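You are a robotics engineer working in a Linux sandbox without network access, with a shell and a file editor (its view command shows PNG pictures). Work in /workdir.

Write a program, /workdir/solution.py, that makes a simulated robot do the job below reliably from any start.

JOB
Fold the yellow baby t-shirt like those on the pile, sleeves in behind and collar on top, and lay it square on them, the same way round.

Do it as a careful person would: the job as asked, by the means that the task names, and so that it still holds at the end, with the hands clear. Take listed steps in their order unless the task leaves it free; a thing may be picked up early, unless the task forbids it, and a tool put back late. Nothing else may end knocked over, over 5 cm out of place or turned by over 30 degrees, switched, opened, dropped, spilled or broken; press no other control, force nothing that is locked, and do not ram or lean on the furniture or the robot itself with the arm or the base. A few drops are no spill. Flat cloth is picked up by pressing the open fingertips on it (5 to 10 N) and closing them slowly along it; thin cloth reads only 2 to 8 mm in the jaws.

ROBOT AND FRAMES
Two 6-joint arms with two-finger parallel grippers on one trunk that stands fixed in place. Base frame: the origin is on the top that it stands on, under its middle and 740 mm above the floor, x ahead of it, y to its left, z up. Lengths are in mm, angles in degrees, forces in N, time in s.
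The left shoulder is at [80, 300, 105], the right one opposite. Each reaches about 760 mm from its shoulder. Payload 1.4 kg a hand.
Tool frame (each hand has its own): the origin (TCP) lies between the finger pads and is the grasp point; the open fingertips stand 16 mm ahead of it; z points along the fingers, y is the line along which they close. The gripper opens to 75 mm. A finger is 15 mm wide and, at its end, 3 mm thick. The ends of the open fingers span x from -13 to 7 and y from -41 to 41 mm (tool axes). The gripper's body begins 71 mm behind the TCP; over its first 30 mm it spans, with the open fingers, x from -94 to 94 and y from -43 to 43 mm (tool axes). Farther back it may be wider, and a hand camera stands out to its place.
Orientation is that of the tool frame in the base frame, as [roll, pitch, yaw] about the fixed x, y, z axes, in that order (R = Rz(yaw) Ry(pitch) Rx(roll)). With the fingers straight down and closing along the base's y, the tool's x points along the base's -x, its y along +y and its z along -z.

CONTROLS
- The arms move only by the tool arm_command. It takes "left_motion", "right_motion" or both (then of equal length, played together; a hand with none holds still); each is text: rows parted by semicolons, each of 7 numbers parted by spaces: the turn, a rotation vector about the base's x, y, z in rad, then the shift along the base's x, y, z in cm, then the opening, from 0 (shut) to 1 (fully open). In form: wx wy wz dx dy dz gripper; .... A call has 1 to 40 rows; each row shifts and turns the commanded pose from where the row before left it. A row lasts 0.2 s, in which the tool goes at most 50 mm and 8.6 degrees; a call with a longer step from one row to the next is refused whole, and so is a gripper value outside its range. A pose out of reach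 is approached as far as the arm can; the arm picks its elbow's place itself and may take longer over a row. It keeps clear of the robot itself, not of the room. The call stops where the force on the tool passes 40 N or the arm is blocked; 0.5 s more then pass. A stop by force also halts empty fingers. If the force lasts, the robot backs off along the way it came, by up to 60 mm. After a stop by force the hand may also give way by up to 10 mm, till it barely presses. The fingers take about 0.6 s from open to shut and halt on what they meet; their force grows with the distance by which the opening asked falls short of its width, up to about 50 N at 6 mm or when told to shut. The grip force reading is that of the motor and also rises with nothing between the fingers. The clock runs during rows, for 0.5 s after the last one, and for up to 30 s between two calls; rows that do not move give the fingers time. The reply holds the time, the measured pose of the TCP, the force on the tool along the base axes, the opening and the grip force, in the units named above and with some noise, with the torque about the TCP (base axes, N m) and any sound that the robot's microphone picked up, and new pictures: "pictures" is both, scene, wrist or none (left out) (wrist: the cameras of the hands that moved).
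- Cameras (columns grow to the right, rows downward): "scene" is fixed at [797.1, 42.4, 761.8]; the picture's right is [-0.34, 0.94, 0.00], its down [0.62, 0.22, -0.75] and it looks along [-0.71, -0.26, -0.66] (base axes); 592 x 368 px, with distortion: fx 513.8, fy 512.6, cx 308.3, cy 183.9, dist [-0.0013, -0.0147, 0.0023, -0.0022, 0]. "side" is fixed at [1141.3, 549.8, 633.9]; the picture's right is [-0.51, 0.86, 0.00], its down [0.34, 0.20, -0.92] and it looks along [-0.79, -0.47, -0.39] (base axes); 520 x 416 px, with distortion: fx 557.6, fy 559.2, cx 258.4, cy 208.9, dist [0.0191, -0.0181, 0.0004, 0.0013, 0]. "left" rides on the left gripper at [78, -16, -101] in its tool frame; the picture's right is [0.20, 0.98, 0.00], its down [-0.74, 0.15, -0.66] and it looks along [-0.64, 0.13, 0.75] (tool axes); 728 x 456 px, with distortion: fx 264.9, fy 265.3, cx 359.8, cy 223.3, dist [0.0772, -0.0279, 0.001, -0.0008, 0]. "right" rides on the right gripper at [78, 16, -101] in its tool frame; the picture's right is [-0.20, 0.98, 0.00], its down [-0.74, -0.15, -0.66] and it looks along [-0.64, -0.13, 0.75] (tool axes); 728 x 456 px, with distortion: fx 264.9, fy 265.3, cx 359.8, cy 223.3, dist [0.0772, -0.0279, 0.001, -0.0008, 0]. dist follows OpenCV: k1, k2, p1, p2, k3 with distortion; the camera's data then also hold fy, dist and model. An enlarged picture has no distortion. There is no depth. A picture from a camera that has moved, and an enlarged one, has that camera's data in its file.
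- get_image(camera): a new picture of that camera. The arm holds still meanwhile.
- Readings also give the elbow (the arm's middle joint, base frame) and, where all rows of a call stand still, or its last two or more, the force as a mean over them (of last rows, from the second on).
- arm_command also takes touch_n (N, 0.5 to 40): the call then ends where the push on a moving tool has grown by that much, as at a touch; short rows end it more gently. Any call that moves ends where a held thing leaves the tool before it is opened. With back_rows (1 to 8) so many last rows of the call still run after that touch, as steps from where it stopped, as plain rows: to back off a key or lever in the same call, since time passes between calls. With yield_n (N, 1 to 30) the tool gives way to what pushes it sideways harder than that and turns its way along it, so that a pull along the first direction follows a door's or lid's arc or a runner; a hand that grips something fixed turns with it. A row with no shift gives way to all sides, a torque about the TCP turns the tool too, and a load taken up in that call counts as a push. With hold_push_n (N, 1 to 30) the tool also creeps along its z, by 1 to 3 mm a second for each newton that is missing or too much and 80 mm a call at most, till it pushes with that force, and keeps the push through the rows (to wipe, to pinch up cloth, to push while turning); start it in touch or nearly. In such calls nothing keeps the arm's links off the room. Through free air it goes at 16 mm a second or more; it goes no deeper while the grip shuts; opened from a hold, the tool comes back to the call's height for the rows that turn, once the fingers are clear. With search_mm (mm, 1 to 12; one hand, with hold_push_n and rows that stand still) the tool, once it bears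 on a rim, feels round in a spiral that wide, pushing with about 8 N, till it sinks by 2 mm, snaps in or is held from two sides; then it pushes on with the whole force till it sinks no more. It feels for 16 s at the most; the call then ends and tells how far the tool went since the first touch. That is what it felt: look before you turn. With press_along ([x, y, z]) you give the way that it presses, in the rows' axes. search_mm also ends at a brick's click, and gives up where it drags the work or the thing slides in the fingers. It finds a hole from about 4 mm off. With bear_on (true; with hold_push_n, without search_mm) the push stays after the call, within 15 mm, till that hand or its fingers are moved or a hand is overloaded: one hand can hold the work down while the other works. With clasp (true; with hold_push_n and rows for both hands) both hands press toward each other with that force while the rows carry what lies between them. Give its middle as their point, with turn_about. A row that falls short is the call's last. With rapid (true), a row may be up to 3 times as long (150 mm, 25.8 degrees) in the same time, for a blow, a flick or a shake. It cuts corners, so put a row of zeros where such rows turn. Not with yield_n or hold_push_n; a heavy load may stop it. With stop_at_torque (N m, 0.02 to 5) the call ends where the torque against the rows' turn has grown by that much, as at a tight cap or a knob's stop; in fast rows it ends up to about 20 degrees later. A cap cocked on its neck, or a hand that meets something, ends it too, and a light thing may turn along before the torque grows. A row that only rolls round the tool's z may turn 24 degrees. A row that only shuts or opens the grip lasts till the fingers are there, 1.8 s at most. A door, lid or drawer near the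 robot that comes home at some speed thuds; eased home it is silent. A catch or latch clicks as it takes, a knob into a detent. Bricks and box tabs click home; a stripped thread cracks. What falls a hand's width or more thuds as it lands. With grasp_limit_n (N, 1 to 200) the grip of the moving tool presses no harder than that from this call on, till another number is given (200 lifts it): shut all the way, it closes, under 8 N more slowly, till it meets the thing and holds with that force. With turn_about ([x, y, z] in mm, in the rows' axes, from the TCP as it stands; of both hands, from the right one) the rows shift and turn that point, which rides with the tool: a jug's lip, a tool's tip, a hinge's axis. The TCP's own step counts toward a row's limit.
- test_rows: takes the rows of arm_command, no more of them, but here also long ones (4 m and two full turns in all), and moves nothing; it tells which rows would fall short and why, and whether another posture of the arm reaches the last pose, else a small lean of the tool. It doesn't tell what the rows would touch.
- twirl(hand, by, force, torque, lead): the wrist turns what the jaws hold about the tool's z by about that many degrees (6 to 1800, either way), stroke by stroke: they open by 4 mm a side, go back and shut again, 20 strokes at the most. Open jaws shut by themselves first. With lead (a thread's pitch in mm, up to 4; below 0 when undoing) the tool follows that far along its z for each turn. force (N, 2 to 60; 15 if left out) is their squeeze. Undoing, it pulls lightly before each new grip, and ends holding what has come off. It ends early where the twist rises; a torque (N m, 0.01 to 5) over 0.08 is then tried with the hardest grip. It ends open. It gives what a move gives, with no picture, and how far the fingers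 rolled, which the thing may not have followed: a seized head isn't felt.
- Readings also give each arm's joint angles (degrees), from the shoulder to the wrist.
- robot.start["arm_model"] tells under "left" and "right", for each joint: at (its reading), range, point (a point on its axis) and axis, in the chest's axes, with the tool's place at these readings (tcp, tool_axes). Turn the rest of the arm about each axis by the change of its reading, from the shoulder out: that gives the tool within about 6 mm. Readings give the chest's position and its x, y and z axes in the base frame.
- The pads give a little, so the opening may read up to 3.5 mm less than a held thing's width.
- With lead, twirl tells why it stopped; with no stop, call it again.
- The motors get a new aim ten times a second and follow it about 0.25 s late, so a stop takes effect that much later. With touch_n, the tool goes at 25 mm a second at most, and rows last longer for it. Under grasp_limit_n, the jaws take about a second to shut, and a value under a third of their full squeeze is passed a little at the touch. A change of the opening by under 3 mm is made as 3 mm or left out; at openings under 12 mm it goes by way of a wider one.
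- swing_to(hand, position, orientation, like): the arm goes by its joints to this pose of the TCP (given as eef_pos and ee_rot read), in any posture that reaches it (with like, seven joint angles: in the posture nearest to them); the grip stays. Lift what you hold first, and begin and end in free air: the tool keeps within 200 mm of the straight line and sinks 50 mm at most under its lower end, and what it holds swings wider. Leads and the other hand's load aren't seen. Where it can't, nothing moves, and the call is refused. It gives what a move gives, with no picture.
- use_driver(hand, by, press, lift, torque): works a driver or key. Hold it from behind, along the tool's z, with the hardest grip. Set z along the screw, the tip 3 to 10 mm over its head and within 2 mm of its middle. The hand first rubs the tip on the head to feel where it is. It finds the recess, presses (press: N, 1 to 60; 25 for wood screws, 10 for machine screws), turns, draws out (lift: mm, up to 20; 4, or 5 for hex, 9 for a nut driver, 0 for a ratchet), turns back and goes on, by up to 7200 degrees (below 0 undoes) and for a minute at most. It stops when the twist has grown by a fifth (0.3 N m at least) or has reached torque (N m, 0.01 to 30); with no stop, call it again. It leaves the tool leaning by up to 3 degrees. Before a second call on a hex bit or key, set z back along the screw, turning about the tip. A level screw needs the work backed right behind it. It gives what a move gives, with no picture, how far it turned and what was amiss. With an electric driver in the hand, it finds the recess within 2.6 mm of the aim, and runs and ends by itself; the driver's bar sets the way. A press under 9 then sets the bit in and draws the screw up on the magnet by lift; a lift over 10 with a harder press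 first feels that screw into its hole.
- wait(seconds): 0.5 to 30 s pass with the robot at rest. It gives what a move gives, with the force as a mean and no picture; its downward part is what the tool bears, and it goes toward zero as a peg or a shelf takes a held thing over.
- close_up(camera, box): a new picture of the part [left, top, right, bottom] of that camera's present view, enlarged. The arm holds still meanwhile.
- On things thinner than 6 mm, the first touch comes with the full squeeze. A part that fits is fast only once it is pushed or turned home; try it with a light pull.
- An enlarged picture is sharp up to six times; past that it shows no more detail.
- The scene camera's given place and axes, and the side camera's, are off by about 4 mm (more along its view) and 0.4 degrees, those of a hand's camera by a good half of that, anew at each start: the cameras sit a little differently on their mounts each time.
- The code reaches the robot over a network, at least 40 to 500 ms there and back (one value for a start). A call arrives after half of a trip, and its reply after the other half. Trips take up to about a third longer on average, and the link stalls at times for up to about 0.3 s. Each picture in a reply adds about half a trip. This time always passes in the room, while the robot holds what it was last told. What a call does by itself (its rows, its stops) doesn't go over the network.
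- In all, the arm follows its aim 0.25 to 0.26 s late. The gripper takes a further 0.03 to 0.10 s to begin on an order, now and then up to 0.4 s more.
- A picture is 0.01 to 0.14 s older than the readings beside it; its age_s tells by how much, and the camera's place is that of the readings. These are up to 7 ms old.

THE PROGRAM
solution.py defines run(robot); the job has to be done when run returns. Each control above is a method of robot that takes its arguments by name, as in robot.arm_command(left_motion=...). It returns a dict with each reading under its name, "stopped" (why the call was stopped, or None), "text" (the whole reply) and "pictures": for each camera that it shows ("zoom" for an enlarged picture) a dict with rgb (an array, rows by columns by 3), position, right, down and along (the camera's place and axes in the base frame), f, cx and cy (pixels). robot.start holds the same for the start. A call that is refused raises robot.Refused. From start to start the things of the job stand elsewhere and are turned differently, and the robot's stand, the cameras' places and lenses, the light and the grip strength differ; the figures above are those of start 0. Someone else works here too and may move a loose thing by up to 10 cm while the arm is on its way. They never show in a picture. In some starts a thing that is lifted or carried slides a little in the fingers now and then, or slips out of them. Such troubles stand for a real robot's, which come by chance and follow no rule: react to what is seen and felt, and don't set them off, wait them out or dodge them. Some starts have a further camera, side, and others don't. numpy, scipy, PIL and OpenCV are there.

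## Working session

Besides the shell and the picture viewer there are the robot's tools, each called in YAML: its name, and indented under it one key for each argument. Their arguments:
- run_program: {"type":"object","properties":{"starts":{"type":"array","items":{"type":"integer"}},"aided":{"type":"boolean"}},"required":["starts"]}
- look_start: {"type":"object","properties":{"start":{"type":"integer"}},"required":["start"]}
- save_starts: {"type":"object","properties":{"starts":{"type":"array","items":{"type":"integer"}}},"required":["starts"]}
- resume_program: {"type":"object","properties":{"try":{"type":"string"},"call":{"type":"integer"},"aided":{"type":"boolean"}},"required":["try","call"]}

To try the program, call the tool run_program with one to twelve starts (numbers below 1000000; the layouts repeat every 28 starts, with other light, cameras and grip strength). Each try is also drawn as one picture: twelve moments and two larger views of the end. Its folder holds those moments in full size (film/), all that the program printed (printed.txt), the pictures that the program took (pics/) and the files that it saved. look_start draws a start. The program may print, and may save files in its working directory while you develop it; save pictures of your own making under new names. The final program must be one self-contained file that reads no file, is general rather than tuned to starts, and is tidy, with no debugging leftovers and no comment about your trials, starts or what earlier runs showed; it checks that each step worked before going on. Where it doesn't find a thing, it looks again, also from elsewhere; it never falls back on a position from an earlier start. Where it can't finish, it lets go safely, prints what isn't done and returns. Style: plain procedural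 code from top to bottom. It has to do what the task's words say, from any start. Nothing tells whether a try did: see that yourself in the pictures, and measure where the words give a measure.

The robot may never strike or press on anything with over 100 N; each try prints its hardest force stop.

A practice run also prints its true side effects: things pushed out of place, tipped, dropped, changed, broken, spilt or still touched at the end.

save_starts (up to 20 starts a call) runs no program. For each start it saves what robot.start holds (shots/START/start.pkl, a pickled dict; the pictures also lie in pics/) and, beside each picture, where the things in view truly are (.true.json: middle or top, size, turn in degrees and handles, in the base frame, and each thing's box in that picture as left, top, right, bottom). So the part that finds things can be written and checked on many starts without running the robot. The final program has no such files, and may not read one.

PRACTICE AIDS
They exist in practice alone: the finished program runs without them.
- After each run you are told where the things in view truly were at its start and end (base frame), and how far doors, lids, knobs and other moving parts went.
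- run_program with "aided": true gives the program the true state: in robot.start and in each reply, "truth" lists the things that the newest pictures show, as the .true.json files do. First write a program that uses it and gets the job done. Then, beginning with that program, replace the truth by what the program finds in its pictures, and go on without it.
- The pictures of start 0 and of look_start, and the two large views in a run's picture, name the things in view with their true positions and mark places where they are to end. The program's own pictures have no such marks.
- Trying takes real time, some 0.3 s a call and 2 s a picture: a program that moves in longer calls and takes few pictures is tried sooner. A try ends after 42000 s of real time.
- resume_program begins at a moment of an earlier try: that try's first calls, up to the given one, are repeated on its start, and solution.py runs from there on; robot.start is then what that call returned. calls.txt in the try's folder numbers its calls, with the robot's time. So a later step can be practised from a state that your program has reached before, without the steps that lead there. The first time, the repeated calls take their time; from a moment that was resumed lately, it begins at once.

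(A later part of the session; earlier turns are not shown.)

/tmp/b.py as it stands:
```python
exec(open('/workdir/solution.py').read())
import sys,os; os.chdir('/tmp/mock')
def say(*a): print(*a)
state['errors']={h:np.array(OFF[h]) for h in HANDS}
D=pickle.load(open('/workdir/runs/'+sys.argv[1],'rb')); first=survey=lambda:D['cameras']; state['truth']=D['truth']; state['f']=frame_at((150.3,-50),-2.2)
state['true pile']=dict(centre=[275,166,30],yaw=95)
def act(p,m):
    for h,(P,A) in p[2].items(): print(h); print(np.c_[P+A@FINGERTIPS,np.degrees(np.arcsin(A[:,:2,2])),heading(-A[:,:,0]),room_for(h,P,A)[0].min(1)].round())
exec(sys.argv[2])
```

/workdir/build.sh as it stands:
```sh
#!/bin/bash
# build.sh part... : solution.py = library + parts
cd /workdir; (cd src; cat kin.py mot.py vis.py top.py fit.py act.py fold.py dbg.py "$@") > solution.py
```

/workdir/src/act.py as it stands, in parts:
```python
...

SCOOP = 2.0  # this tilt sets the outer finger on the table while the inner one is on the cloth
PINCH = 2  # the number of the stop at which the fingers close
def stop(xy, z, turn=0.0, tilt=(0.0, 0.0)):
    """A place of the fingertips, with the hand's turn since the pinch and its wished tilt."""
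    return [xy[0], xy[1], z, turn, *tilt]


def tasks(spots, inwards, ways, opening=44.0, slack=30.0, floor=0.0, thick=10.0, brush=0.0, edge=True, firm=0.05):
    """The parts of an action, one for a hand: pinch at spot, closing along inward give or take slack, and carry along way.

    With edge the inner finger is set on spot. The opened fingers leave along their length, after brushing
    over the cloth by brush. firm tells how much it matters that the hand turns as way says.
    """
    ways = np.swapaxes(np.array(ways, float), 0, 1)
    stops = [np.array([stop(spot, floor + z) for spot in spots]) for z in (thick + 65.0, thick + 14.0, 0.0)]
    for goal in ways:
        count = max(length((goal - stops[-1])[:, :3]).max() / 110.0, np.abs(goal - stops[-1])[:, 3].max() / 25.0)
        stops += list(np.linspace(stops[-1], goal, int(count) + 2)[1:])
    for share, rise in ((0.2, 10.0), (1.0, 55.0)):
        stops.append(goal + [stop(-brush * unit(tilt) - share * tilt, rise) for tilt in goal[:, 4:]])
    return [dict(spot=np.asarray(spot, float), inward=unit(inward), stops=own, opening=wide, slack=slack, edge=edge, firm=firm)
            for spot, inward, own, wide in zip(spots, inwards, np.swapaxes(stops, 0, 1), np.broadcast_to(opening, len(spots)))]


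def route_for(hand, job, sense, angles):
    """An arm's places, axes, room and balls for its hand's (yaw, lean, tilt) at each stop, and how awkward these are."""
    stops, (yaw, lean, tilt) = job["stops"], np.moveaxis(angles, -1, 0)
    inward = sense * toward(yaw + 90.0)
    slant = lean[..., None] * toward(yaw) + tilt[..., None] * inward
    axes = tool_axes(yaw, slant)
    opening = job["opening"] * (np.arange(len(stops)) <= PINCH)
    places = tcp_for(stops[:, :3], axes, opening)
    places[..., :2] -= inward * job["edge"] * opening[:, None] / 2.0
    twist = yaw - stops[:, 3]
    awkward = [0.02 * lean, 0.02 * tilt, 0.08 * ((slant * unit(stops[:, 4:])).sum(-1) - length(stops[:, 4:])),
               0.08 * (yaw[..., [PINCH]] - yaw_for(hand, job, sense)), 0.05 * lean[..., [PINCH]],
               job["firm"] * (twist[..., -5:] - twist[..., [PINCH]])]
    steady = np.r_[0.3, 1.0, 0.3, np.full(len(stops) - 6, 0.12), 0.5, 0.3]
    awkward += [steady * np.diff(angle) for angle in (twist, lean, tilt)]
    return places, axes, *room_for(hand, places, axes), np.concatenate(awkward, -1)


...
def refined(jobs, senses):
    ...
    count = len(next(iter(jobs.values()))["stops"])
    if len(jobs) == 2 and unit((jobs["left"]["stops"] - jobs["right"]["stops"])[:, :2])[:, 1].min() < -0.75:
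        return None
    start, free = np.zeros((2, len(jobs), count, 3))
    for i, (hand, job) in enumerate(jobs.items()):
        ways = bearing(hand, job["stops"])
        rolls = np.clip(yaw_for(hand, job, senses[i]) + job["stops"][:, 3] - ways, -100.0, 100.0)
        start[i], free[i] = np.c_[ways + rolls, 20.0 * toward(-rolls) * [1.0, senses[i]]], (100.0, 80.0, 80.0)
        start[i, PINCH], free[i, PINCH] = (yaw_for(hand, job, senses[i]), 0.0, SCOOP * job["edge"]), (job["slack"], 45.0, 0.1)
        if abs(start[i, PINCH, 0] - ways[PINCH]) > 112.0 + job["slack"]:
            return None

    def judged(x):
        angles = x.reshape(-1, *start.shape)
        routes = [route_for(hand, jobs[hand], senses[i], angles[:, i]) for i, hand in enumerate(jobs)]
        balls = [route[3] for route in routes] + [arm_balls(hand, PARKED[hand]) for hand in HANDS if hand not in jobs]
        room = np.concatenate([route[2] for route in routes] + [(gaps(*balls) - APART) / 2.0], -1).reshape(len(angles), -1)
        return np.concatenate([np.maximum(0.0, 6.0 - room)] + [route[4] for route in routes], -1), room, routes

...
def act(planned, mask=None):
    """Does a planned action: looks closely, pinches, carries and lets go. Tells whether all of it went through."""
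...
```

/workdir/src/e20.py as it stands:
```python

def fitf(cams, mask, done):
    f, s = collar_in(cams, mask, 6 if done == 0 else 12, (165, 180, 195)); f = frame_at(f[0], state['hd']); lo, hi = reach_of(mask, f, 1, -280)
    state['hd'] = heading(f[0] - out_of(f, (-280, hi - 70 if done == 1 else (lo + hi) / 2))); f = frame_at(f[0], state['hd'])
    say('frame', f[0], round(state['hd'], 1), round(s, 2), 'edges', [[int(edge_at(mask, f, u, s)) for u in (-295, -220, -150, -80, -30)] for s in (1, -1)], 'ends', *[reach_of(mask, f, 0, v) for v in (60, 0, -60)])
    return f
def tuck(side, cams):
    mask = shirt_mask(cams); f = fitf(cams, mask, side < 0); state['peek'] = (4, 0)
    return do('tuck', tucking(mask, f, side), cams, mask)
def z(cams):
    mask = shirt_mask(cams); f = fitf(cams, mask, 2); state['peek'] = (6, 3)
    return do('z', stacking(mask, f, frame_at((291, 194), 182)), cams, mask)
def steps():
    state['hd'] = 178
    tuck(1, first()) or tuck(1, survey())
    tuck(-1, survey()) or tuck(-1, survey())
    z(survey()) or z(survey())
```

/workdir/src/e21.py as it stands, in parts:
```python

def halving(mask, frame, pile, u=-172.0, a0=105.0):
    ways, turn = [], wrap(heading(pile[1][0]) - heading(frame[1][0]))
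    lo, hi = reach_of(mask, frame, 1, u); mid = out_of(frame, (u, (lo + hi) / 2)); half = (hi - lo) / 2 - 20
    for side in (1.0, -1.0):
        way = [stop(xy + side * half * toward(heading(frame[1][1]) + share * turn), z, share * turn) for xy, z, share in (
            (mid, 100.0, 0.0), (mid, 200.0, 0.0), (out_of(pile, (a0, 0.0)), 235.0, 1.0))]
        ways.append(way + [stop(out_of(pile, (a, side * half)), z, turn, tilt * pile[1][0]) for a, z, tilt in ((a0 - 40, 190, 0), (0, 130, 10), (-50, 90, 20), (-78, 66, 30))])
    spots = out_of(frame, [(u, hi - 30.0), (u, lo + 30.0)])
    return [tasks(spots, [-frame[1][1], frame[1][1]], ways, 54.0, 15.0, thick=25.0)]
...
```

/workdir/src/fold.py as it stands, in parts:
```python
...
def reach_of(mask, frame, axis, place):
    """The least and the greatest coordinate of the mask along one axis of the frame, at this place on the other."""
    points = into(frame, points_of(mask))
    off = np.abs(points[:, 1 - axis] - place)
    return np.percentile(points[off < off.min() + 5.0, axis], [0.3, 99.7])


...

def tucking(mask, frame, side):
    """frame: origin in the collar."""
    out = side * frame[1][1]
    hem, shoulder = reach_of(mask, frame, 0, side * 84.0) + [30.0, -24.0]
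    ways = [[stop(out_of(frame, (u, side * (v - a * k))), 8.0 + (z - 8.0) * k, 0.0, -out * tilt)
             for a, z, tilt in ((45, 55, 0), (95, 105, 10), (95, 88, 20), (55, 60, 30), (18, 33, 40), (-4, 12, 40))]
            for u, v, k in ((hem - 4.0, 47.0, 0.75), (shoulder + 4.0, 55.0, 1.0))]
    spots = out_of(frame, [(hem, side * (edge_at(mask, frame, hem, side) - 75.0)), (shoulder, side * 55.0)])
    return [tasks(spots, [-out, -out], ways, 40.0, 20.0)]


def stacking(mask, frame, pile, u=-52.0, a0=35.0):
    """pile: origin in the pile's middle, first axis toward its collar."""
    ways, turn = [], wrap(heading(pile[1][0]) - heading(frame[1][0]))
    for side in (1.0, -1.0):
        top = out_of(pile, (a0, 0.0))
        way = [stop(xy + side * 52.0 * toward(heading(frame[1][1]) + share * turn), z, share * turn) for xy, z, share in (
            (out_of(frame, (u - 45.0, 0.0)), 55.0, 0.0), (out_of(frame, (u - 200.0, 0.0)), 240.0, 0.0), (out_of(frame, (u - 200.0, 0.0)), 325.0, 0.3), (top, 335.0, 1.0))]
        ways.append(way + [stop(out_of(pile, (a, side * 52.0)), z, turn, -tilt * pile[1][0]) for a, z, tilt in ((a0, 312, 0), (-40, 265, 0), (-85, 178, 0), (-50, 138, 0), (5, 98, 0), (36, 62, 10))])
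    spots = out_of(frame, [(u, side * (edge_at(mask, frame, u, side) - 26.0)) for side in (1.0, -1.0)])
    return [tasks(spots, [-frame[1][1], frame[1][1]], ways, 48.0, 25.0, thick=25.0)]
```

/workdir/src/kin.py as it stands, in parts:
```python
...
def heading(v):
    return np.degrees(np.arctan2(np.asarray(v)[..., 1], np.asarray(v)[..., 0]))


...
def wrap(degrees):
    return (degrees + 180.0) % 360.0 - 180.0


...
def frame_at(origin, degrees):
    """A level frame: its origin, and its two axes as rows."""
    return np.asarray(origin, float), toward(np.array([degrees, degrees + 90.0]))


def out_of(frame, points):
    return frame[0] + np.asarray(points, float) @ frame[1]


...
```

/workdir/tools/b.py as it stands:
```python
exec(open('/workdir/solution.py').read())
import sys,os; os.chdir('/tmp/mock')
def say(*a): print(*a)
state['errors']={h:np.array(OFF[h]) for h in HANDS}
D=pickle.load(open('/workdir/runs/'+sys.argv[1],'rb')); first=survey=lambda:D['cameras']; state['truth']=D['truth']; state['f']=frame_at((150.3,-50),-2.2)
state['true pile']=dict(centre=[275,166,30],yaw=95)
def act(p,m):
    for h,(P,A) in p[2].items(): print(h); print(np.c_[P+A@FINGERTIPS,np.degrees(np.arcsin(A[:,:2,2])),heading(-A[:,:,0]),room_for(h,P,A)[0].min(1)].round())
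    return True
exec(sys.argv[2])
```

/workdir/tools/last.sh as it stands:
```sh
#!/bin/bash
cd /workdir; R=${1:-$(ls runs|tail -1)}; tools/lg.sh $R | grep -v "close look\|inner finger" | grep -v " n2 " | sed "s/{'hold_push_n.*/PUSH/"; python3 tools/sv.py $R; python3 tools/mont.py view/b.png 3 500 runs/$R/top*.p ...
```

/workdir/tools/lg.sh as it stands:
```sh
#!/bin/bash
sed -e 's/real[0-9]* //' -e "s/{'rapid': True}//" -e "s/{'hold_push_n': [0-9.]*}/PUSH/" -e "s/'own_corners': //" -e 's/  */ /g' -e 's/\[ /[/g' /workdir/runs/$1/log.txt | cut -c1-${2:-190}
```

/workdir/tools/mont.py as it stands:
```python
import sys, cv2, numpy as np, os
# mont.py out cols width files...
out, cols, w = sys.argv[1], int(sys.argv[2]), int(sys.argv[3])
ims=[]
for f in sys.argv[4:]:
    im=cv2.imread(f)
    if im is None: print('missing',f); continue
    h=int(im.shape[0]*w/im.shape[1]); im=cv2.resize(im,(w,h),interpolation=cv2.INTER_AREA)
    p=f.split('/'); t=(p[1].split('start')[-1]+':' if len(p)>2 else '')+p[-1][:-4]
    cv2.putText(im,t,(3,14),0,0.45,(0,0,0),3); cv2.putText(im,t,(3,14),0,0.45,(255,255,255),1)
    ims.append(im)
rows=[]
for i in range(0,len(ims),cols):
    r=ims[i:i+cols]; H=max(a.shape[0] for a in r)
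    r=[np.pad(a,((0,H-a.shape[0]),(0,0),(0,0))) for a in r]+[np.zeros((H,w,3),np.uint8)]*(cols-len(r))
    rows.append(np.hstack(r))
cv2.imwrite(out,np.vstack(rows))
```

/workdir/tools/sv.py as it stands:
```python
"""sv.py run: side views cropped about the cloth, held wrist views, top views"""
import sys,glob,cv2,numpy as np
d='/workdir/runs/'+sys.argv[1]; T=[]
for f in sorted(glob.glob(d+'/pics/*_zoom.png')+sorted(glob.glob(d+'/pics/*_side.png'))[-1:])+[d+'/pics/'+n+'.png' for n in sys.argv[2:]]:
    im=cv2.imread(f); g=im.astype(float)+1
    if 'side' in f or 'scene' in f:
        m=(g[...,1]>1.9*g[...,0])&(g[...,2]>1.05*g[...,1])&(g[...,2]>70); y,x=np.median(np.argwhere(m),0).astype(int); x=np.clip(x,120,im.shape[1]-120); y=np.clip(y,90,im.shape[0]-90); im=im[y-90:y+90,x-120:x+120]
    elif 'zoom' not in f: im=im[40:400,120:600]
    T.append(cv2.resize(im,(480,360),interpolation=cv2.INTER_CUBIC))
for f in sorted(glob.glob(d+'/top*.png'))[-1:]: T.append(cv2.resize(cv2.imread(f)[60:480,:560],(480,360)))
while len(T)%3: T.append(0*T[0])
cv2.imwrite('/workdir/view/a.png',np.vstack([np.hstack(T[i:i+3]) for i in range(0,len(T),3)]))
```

View /workdir/view/a.png

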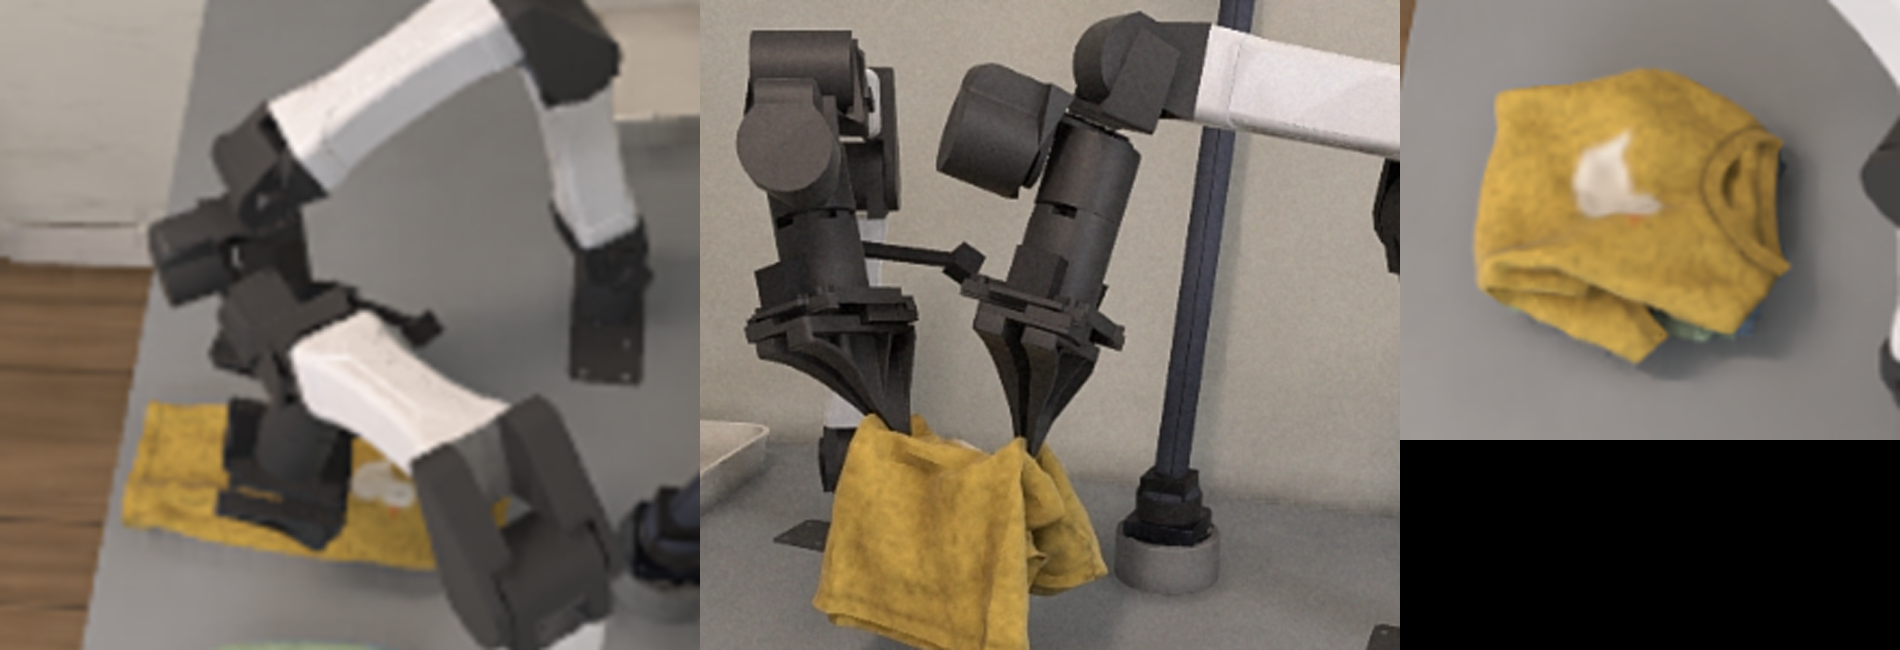

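```bash
cd /workdir; python3 - <<'EOF'
import re
s=open('src/act.py').read()
s=s.replace("for z in (thick + 65.0, thick + 14.0, 0.0)]","for z in (thick + 65.0, thick + 14.0, 0.0, 14.0)]")
s=s.replace("edge=True, firm=0.05):","edge=True, firm=0.0):")
s=s.replace('''               job["firm"] * (twist[..., -5:] - twist[..., [PINCH]])]
    steady = np.r_[0.3, 1.0, 0.3, np.full(len(stops) - 6, 0.12), 0.5, 0.3]''','''               (0.05 + job["firm"]) * (twist[..., -6:] - twist[..., [PINCH]]),
               *(job["firm"] * (slant - stops[:, 4:])[..., -7:, i] for i in (0, 1))]
    steady = np.r_[0.3, 1.0, 1.5, 0.3, np.full(len(stops) - 7, 0.12), 0.5, 0.3]''')
open('src/act.py','w').write(s)
s=open('src/fold.py').read()
i=s.index('def tucking')
s=s[:i]+'''def tucking(mask, frame, side):
    """frame: origin in the collar."""
    out = side * frame[1][1]
    hem, shoulder = reach_of(mask, frame, 0, side * 66.0)[0] + 22.0, reach_of(mask, frame, 0, side * 84.0)[1] - 24.0
    ways = [[stop(out_of(frame, (u, side * (v - a * k))), 8.0 + (z - 8.0) * k, 0.0, -out * tilt)
             for a, z, tilt in ((45, 55, 0), (95, 105, 10), (95, 88, 20), (55, 60, 30), (18, 33, 40), (-4, 12, 40))]
            for u, v, k in ((hem - 4.0, 66.0, 0.85), (shoulder + 4.0, 55.0, 1.0))]
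    spots = out_of(frame, [(hem, side * 64.0), (shoulder, side * 55.0)])
    return [tasks(spots, [frame[1][0], -out], ways, (44.0, 40.0), 20.0)]


def halving(mask, frame, pile, u=-168.0, a0=95.0):
    """pile: origin in the pile's middle, first axis toward its collar."""
    ways, turn = [], wrap(heading(pile[1][0]) - heading(frame[1][0]))
    lo, hi = reach_of(mask, frame, 1, u)
    middle, half = out_of(frame, (u, (lo + hi) / 2)), (hi - lo) / 2 - 18.0
    for side in (1.0, -1.0):
        way = [(middle, 100.0, 0.0, 15.0, 0.0), (middle, 190.0, 0.0, 35.0, 0.0)]
        way += [(out_of(pile, (a, 0.0)), z, 1.0, 40.0, back) for a, z, back in ((a0, 215, -20), (a0 - 40, 175, -5), (0, 130, 5), (-45, 90, 15), (-72, 66, 20))]
        ways.append([])
        for xy, z, share, inward, back in way:
            along, across = frame_at(xy, heading(frame[1][0]) + share * turn)[1]
            ways[-1].append(stop(xy + side * half * across, z, share * turn, back * along - side * inward * across))
    spots = out_of(frame, [(u, hi - 30.0), (u, lo + 30.0)])
    return [tasks(spots, [-frame[1][1], frame[1][1]], ways, 54.0, 10.0, thick=25.0, firm=0.15)]
'''
open('src/fold.py','w').write(s)
s=open('src/e20.py').read()
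s=s.replace("stacking(","halving(").replace("(6, 3)","(4,)")
open('src/e21.py','w').write(s)
EOF
./build.sh off6.py ex.py e21.py; python3 tools/b.py 043_start6/top01_tuck.pkl 'state["hd"]=178; tuck(1,first())';  python3 tools/b.py 043_start6/top02_tuck.pkl 'state["hd"]=178; tuck(-1,first())'; python3 tools/b.py 043_start6/top03_z.pkl 'state["hd"]=178; z(first())'
```

```text
frame [143. -47.] 176.0 1.09 edges [[122, 122, 125, 172, 133], [125, 118, 127, 140, 100]] ends [-333.   -1.] [-328.    -5.2] [-327.    -6.1]
KEPT 1 tuck area 85768 {'top_z': 32.0, 'own_corners': [[469, -187, 6], [479, 54, 7], [285, 100, 13], [208, -209, 1]], 'lies_open': 0.91, 'neck': [147, -46, 2]}
tuck cost 24.88145524910986
right
[[ 470. -132.   78.   -1.   18.  -90.   11.]
 [ 470. -132.   28.   -2.   17.  -89.   11.]
 [ 470. -132.    4.   -2.   17.  -89.   11.]
 [ 448. -132.   17.   -2.   17.  -89.   11.]
 [ 455.  -97.   51.   -2.   17.  -89.    7.]
 [ 458.  -54.   94.   -2.   18.  -84.    6.]
 [ 458.  -54.   80.    0.   22.  -84.    6.]
 [ 456.  -88.   57.    4.   28.  -85.    9.]
 [ 453. -119.   35.    9.   32.  -85.   11.]
 [ 452. -138.   18.   13.   35.  -85.   12.]
 [ 451. -146.   28.   13.   35.  -85.   13.]
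 [ 449. -178.   73.   14.   35.  -85.   18.]]
left
[[ 179. -124.   76.    2.   -2.   15.    6.]
 [ 179. -124.   25.    2.    2.   14.   10.]
 [ 179. -124.    1.    2.    2.   14.   15.]
 [ 174. -104.   14.    2.    2.   14.   15.]
 [ 173.  -59.   56.    3.    3.   15.   13.]
 [ 177.   -9.  107.    8.    4.   15.    6.]
 [ 177.   -9.   90.   11.    8.   16.    6.]
 [ 174.  -49.   63.   13.   10.   17.    6.]
 [ 171.  -86.   36.   14.   10.   19.    6.]
 [ 170. -108.   15.   14.    6.   20.   13.]
 [ 169. -116.   25.   14.    5.   20.   12.]
 [ 167. -148.   69.   14.   -0.   20.    6.]]
tuck ok True
frame [142. -59.] -179.8 1.13 edges [[67, 72, 74, 79, 78], [110, 109, 124, 142, 98]] ends [-337.7   -1.8] [-326.2   -2. ] [-325.5   -3.2]
KEPT 1 tuck area 63709 {'top_z': 31.0, 'own_corners': [[473, -76, 2], [473, 53, 8], [272, 100, 13], [212, -54, 1]], 'lies_open': 0.69, 'neck': [142, -59, 2]}
tuck cost 15.685076191129248
left
[[468.   2.  78.  -3. -19.  80.   6.]
 [468.   2.  28.  -5. -19.  80.  10.]
 [468.   2.   4.  -5. -18.  80.  10.]
 [446.   6.  17.  -5. -19.  80.   9.]
 [450. -30.  51.  -4. -19.  79.   6.]
 [450. -73.  94.   1. -23.  72.   6.]
 [450. -73.  80.  -0. -25.  72.   6.]
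 [450. -39.  57.   0. -29.  74.   8.]
 [450.  -7.  35.   1. -33.  74.  10.]
 [450.  11.  17.   1. -36.  75.  12.]
 [450.  19.  27.   1. -36.  75.  13.]
 [450.  51.  72.   1. -36.  75.  18.]]
right
[[ 184.   16.   77.    7.   -2. -176.   14.]
 [ 184.   16.   26.    7.   -2. -176.   14.]
 [ 184.   16.    2.    7.   -2. -176.    9.]
 [ 185.   -4.   15.    7.   -2. -176.   13.]
 [ 181.  -49.   56.    7.   -2. -176.   12.]
 [ 182.  -99.  107.   10.   -6. -176.    6.]
 [ 182.  -99.   90.   11.  -12. -175.    6.]
 [ 181.  -59.   62.   11.  -18. -175.    6.]
 [ 181.  -22.   36.   12.  -21. -174.    6.]
 [ 181.    0.   15.   13.  -16. -173.    6.]
 [ 181.    8.   25.   13.  -15. -172.    7.]
 [ 181.   40.   70.   14.  -11. -172.    6.]]
tuck ok True
frame [136. -53.] 179.2 1.15 edges [[62, 71, 72, 75, 76], [64, 66, 69, 77, 75]] ends [-337.9   -5.9] [-329.3   -5. ] [-330.2   -4.2]
KEPT 1 z area 46969 {'top_z': 29.0, 'own_corners': [[468, -76, 2], [469, -33, 2], [210, -17, 7], [216, -52, 1]], 'lies_open': 0.51, 'neck': [140, -48, 2]}
WHY ['right', 'left'] (1.0, -1.0) 102 [ 5.  9. 14.  1.  6.  6. 16. 15.  5.  5.  6.  6.  9.  7.  5.] [ 3  3 44 43  3  3  3 13 13 13 13 13 13 13 13] 12Traceback (most recent call last):
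  File "/workdir/tools/b.py", line 10, in <module>
    exec(sys.argv[2])
    ~~~~^^^^^^^^^^^^^
  File "<string>", line 1, in <module>
  File "<string>", line 956, in z
  File "<string>", line 924, in do
Failed: no plan z
```

```bash
cd /workdir; python3 - <<'EOF'
s=open('src/act.py').read()
s=s.replace("SCOOP = 2.0  # this tilt sets the outer finger on the table while the inner one is on the cloth","SCOOP = 0.2  # this tilt for each mm of cloth sets the outer finger on the table while the inner one is on the cloth")
s=s.replace("edge=edge, firm=firm)","edge=edge, firm=firm, thick=thick)").replace('SCOOP * job["edge"]','SCOOP * job["thick"] * job["edge"]')
s=s.replace("np.maximum(0.0, 6.0 - room)]","2.0 * np.maximum(0.0, 5.5 - room)]")
open('src/act.py','w').write(s)
s=open('src/fold.py').read()
s=s.replace("(44.0, 40.0)","(35.0, 40.0)").replace("hi - 30.0), (u, lo + 30.0","hi - 27.0), (u, lo + 27.0").replace("ways, 54.0, 10.0","ways, 48.0, 10.0")
open('src/fold.py','w').write(s)
EOF
./build.sh off6.py ex.py e21.py; python3 tools/b.py 043_start6/top03_z.pkl 'state["hd"]=178; z(first())
rgb,seen=top_view(D["cameras"][0],0)
for y in (-132,-60,2):
  print(y,[(x,round(float(np.log(rgb[cell([x,y])][0]/rgb[cell([x,y])][2])),2)) for x in range(474,500,3)])'
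```

```text
frame [136. -53.] 179.2 1.15 edges [[62, 71, 72, 75, 76], [64, 66, 69, 77, 75]] ends [-337.9   -5.9] [-329.3   -5. ] [-330.2   -4.2]
KEPT 1 z area 46969 {'top_z': 29.0, 'own_corners': [[468, -76, 2], [469, -33, 2], [210, -17, 7], [216, -52, 1]], 'lies_open': 0.51, 'neck': [140, -48, 2]}
z cost 107.84469013448198
right
[[ 301. -125.   93.   -5.    6.   -6.    8.]
 [ 300. -125.   43.   -7.    6.   -7.   18.]
 [ 300. -125.    4.   -7.    6.   -7.   27.]
 [ 303. -101.   16.   -6.   10.   -8.   27.]
 [ 303. -110.  101.   -4.   12.   -7.   11.]
 [ 303. -110.  191.    6.   21.   -4.    5.]
 [ 268.  -27.  201.    8.   24.   -3.   13.]
 [ 233.   55.  209.   10.   27.   -3.   18.]
 [ 198.  138.  218.   12.   33.   -4.   26.]
 [ 238.  140.  177.    5.   34.   -3.   32.]
 [ 293.  142.  132.   -2.   36.   -1.   29.]
 [ 338.  143.   92.   -7.   36.    2.   16.]
 [ 365.  144.   68.   -8.   36.    3.    9.]
 [ 369.  136.   78.   -7.   36.    3.    9.]
 [ 386.  105.  123.   -6.   37.    2.    5.]]
left
[[303.  10.  94.  11.  -4.   4.  19.]
 [303.  10.  43.  11.  -4.   4.  30.]
 [303.  10.   4.  11.  -4.   4.  28.]
 [305. -14.  16.  12.  -9.   4.  32.]
 [305.  -5. 102.  12. -11.   4.  24.]
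 [305.  -5. 193.  12. -20.   2.  13.]
 [268.  78. 202.  16. -22.   2.  17.]
 [231. 160. 211.  23. -21.   5.  13.]
 [194. 243. 221.  36. -18.  12.   5.]
 [234. 245. 179.  19. -29.   9.   5.]
 [289. 246. 131.   3. -35.   4.   6.]
 [334. 248.  92.  -5. -36.   2.   5.]
 [361. 249.  68.  -5. -35.   2.   9.]
 [365. 257.  78.  -3. -35.   3.   8.]
 [380. 290. 122.   6. -33.   9.   5.]]
z ok True
-132 [(474, 0.01), (477, 0.0), (480, 0.0), (483, 0.01), (486, 0.03), (489, 0.12), (492, 0.3), (495, 0.41), (498, 0.43)]
-60 [(474, 0.18), (477, 0.04), (480, 0.03), (483, 0.1), (486, 0.24), (489, 0.35), (492, 0.38), (495, 0.42), (498, 0.42)]
2 [(474, 0.34), (477, 0.14), (480, 0.15), (483, 0.28), (486, 0.38), (489, 0.4), (492, 0.4), (495, 0.39), (498, 0.39)]
```

```bash
cd /workdir; python3 - <<'EOF'
s=open('src/fold.py').read()
s=s.replace("(u, side * (v - a * k))","(u + (side > 0) * 28.0 * (tilt > 0), side * (v - a * k))")
open('src/fold.py','w').write(s)
EOF
./build.sh off6.py ex.py e21.py; python3 tools/b.py 043_start6/top01_tuck.pkl 'state["hd"]=178; tuck(1,first())' | grep cost
```

```text
tuck cost 26.580502168146644
```

resume_program:
  try: "039_start6"
  call: 79
  aided: true

```text
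start 6: the program ran to its end; ended at 292 s after 30 calls; force stops 0; side effects: none; picture: runs/045_start6/film.png
truly, at the start (base frame, mm): baby t-shirt middle [324.0, -192.0, 28.0], its own corners (two of the hem, then the upper outer ends) [[347.0, -171.0, 1.0], [314.0, -150.0, 1.0], [268.0, -218.0, 1.0], [384.0, -113.0, 24.0]], the middle of its top edge [387.0, -243.0, 8.0], 25% lying open; folded baby t-shirt middle [275.0, 166.0, 30.0], turned 95.0 degrees; folded baby t-shirt middle [279.0, 164.0, 10.0], turned 92.0 degrees
truly, at the end (base frame, mm): baby t-shirt middle [308.0, 196.0, 52.0], its own corners (two of the hem, then the upper outer ends) [[286.0, 98.0, 7.0], [272.0, 276.0, 8.0], [272.0, 225.0, 47.0], [251.0, 140.0, 41.0]], the middle of its top edge [203.0, 201.0, 42.0], 39% lying open
real 460
```

```bash
cd /workdir; tools/last.sh
```

```text
frame [143. -47.] 176.0 1.09 edges [[122, 122, 125, 172, 133], [125, 118, 127, 140, 100]] ends [-333. -1.] [-328. -5.2] [-327. -6.1]
KEPT 1 tuck area 85768 {'top_z': 32.0, [[469, -187, 6], [479, 54, 7], [285, 100, 13], [208, -209, 1]], 'lies_open': 0.91, 'neck': [147, -46, 2]}
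tuck cost 26.580502168254604
 t235.6 n9 l [176 -125 83] lag[-1 0 -6] F[0 0 1] w40.0 | r [466 -133 80] lag[0 2 -2] F[-5 0 0] w40.0 
 t240.4 n8 r [457 -129 -7] lag[-6 -3 -5] F[3 -1 8] w3.5 | l [173 -118 -1] lag[1 9 -5] F[2 -3 11] w3.8 PUSH
 t242.3 n5 r [430 -51 89] lag[-1 -1 4] F[4 2 0] w3.5 | l [149 -9 104] lag[-1 2 2] F[2 -3 0] w3.8 
TRUTH {[[438, -75, 68], [457, 35, 7], [271, 99, 14], [179, -51, 7]], 'neck': [119, 0, 44]}
 t244.5 n5 r [418 -141 9] lag[6 5 7] F[2 0 0] w3.5 | l [140 -98 14] lag[2 -8 0] F[1 3 0] w3.8 
TRUTH {[[435, -142, 2], [457, 32, 7], [266, 98, 14], [189, -67, 1]], 'neck': [116, -43, 2]}
 t246.5 n5 r [429 -179 69] lag[-7 3 4] F[0 0 -2] w23.5 | l [142 -148 68] lag[-3 2 2] F[-2 5 -1] w23.8 
tuck ok True
 t248.9 n9 l [343 12 431] lag[1 0 4] F[0 0 -3] w0.0 | r [352 -160 386] lag[-6 4 4] F[0 1 -2] w0.0 
frame [114. -39.] 167.9 1.08 edges [[69, 69, 66, 69, 76], [137, 129, 133, 150, 105]] ends [-329.4 -5.8] [-325.1 -3. ] [-325.7 -5. ]
KEPT 2 tuck area 65833 {'top_z': 31.0, [[431, -142, 2], [457, 32, 7], [266, 98, 14], [189, -67, 1]], 'lies_open': 0.72, 'neck': [115, -41, 2]}
tuck cost 20.920897735785996
 t257.4 n26 l [445 -42 80] lag[-4 -3 -2] F[-3 1 -1] w40.0 | r [167 24 76] lag[2 1 0] F[1 0 1] w40.0 
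 t262.3 n8 l [429 -47 -3] lag[-2 2 -5] F[-3 4 5] w3.4 | r [173 22 -3] lag[-2 -8 -5] F[-2 4 9] w3.7 PUSH
 t264.1 n5 l [405 -113 85] lag[6 -5 8] F[1 0 0] w3.2 | r [142 -82 105] lag[0 -4 1] F[1 -1 -2] w3.7 
TRUTH {[[426, -143, 2], [428, -77, 59], [174, -32, 19], [191, -65, 1]], 'neck': [105, -71, 41]}
 t266.0 n5 l [422 -30 7] lag[6 -5 9] F[2 -2 0] w3.0 | r [159 5 15] lag[4 6 -3] F[-2 -3 -1] w3.7 
TRUTH {[[431, -135, 2], [437, -17, 1], [185, -23, 5], [194, -64, 1]], 'neck': [111, -42, 13]}
 t268.0 n5 l [444 5 64] lag[-6 -1 8] F[0 0 -1] w24.2 | r [168 53 68] lag[3 -3 0] F[-2 -3 0] w23.7 
tuck ok True
 t273.9 n26 l [347 17 429] lag[-2 -5 6] F[0 1 -1] w0.0 | r [345 -157 388] lag[2 1 2] F[-1 1 -2] w0.0 
frame [107. -42.] 173.6 0.92 edges [[86, 83, 75, 73, 73], [87, 71, 68, 73, 74]] ends [-334.3 -7.8] [-326.5 -4.1] [-321.8 -10.3]
KEPT 3 z area 50111 {'top_z': 32.0, [[431, -135, 2], [432, -15, 1], [185, -23, 5], [194, -64, 1]], 'lies_open': 0.55, 'neck': [112, -41, 10]}
z cost 77.53135398863807
 t277.3 n9 l [274 4 96] lag[4 0 -3] F[-1 1 1] w47.7 | r [263 -131 98] lag[-1 -3 -4] F[0 1 1] w47.7 
 t282.3 n9 r [260 -112 -3] lag[11 1 -5] F[0 -4 10] w5.3 | l [279 -17 -2] lag[2 -5 -5] F[1 2 13] w5.6 PUSH
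 t285.2 n11 r [192 134 216] lag[5 2 1] F[0 -3 -3] w3.4 | l [199 250 222] lag[-5 -4 -1] F[-1 2 -1] w5.4 
TRUTH {[[231, 91, 100], [207, 293, 101], [191, 227, 117], [192, 135, 95]], 'neck': [137, 198, 86]}
 t288.9 n14 r [388 109 121] lag[-2 -6 3] F[2 2 -1] w24.3 | l [380 293 117] lag[0 -1 5] F[0 1 -2] w24.3 
z ok True
 t291.2 n8 l [342 8 435] lag[3 3 0] F[-2 0 -4] w0.0 | r [349 -156 387] lag[-2 0 3] F[1 0 3] w0.0 
KEPT 4 end area 38452 {'top_z': 89.0, [[286, 98, 7], [272, 276, 8], [272, 225, 47], [251, 140, 41]], 'lies_open': 0.39, 'neck': [203, 201, 42]}
TRUTH {'centre': [308, 196, 52], 'top_z': 89.0, [[286, 98, 7], [272, 276, 8], [272, 225, 47], [251, 140, 41]], 'lies_open': 0.39, 'neck': [203, 201, 42]}
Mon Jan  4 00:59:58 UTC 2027
107 288.9 s arm_command
108 291.2 s arm_command
109 291.8 s get_image
```

View /workdir/view/a.png

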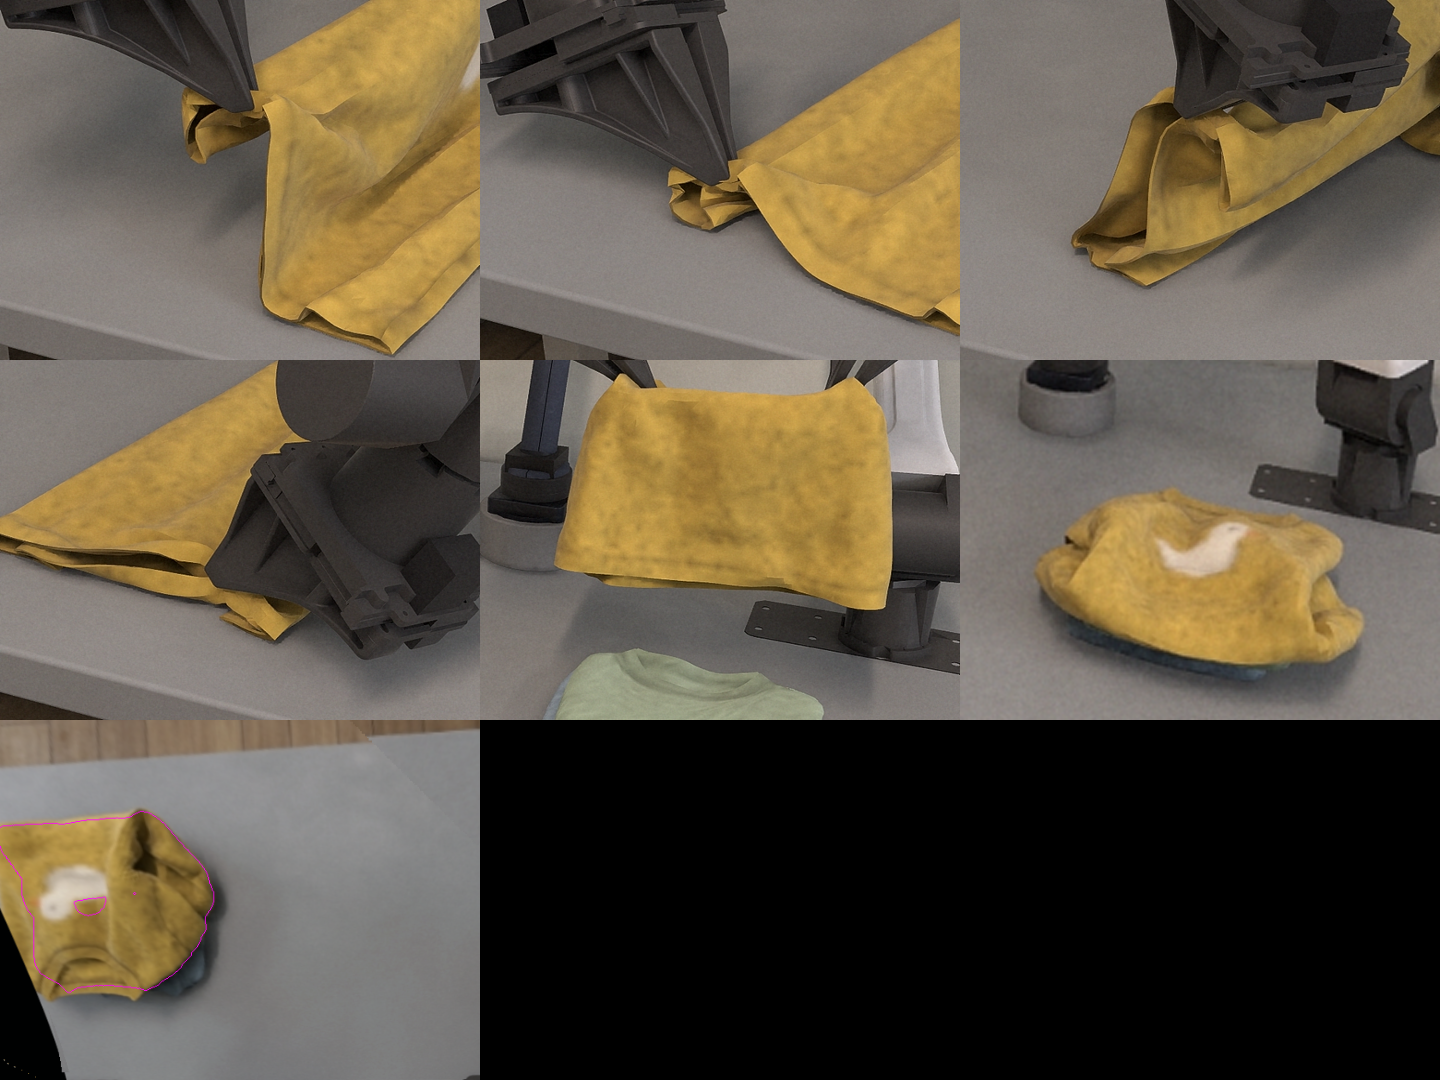

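```bash
cd /workdir; tools/last.sh 034_start6 | tail -22; cat old/v4/e16.py; python3 tools/mont.py view/b.png 4 450 runs/021_start6/top*.png runs/020_start6/top0[1-4]*.png
```

```text
KEPT 1 z area 44278 {'top_z': 44.0, [[159, -85, 14], [162, -35, 16], [395, 8, 26], [412, -32, 8]], 'lies_open': 0.5, 'neck': [483, -65, 3]}
z cost 20.052621490783732
 t187.2 n10 l [429 19 102] lag[0 3 -4] F[-4 4 -2] w49.6 | r [421 -131 99] lag[1 -2 -2] F[1 1 2] w50.4 
 t192.8 n12 l [433 1 -1] lag[-1 0 -5] F[-4 5 10] w3.5 | r [426 -114 -3] lag[1 1 -5] F[-2 -3 12] w4.6 PUSH
 t197.6 n20 l [286 224 246] lag[4 -1 4] F[0 -1 1] w3.4 | r [304 106 245] lag[-4 5 4] F[-2 -3 -3] w4.2 
TRUTH peek {'centre': [252, 169, 151], 'top_z': 274.0, [[153, 129, 10], [168, 191, 17], [260, 225, 260], [285, 173, 220]], 'lies_open': 0.27, 'neck': [349, 179, 237]}
 t199.4 n4 l [356 225 174] lag[3 4 6] F[-1 0 -2] w3.4 | r [368 116 177] lag[1 2 2] F[-4 -4 -4] w4.2 
TRUTH peek {'centre': [297, 172, 100], 'top_z': 201.0, [[151, 123, 14], [165, 199, 16], [333, 226, 191], [352, 178, 147]], 'lies_open': 0.37, 'neck': [416, 184, 159]}
 t201.6 n6 l [233 213 65] lag[4 6 4] F[0 0 2] w3.4 | r [242 101 63] lag[5 7 6] F[1 3 0] w4.2 
TRUTH peek {'centre': [242, 166, 52], 'top_z': 93.0, [[150, 115, 16], [166, 198, 18], [213, 213, 81], [228, 171, 59]], 'lies_open': 0.24, 'neck': [294, 165, 77]}
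 t203.6 n5 l [204 205 122] lag[-7 10 3] F[0 1 -2] w24.3 | r [208 111 123] lag[-1 -6 2] F[0 0 -1] w24.2 
z ok True
 t206.3 n10 l [348 8 433] lag[-3 4 2] F[-4 1 -4] w0.0 | r [353 -157 389] lag[-6 1 1] F[0 0 -2] w0.0 
KEPT 2 end area 21643 {'top_z': 101.0, [[149, 113, 16], [166, 199, 15], [201, 210, 83], [227, 174, 57]], 'lies_open': 0.25, 'neck': [295, 161, 76]}
TRUTH {'centre': [242, 164, 53], 'top_z': 101.0, [[149, 113, 16], [166, 199, 15], [201, 210, 83], [227, 174, 57]], 'lies_open': 0.25, 'neck': [295, 161, 76]}
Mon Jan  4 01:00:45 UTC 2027
75 203.6 s arm_command
76 206.3 s arm_command
77 206.9 s get_image

def zlay():
    cams = first(); mask = shirt_mask(cams); f = state['f']; jobs = {}; q = into(f, points_of(mask)); top = q[:, 0].max(); state['peek'] = True
    t = state['true pile']; P = frame_at(t['centre'][:2], t['yaw'] - 90); T = wrap(t['yaw'] - 90 - heading(f[1][0]))
    mid = (edge(mask, f, top - 40, 1) + edge(mask, f, top - 40, -1)) / 2
    for h in HANDS:
        v = SIDE[h] * 58; u = ends(mask, f, mid + v)[1]
        A = lambda a, z: stop(out_of(f, (u - a, mid + v)), z); B = lambda a, z, t=0: stop(out_of(P, (a, v)), z, T, P[1][0] * t)
        way = [A(55, 50), A(130, 150), A(220, 270), B(-65, 360), B(-65, 355), B(-55, 320), B(20, 265), B(90, 195), B(60, 150), B(0, 115, 15), B(-35, 90, 30), B(-48, 64, 40)]
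        jobs[h] = task(out_of(f, (u - 26, mid + v)), -f[1][0], way, 44.0, thick=25.0, edge=False)
    return do('z', [jobs], cams, mask)
def steps15(): zlay() or zlay()

def shot(p):
    c = project(camera_from(state['side']), p); state['robot'].close_up(camera='side', box=[int(c[0] - 40), int(c[1] - 36), int(c[0] + 40), int(c[1] + 24)])
    P, A = pose('right'); say('tilt', np.degrees(np.arcsin(A[2, 1])), A[:, 1])
def study():
    cams = first(); mask = shirt_mask(cams); f = state['f']; h = 'right'; u = ends(mask, f, -62)[1]; state['side'] = state['robot'].get_image(camera='side')['pictures']['side']
    spot = out_of(f, (u - 30, -62)); axes = tool_axes(92.0, 22 * toward(92.0) + 2 * toward(182.0)); p = tcp_for(at(spot + (22, 0), 0), axes, 44.0); w = at(toward(182.0), 0)
    swing({**PARKED, h: joints_for(h, p + 80 * UP, axes)[0]}, 44.0); move({h: [(p + 30 * UP, axes, 44.0)]}); move({h: [(p + at(0.8 * lag(h), z), axes, 44.0) for z in (16, 4)]}); shot(at(spot, 0))
    send({h: [(np.zeros(3), 0.5 * w * s, 44.0) for s in (-1, 1, -1)]}, hold_push_n=9.0); shot(at(spot, 0))
    for o in (33, 22, 12.5, 0): send({h: [(np.zeros(3), 4 * w, o)]}, hold_push_n=9.0); shot(at(spot, 0))
    raise SystemExit
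def steps(): study() if state['robot'].start['time_s'] > 200 else steps15()
```

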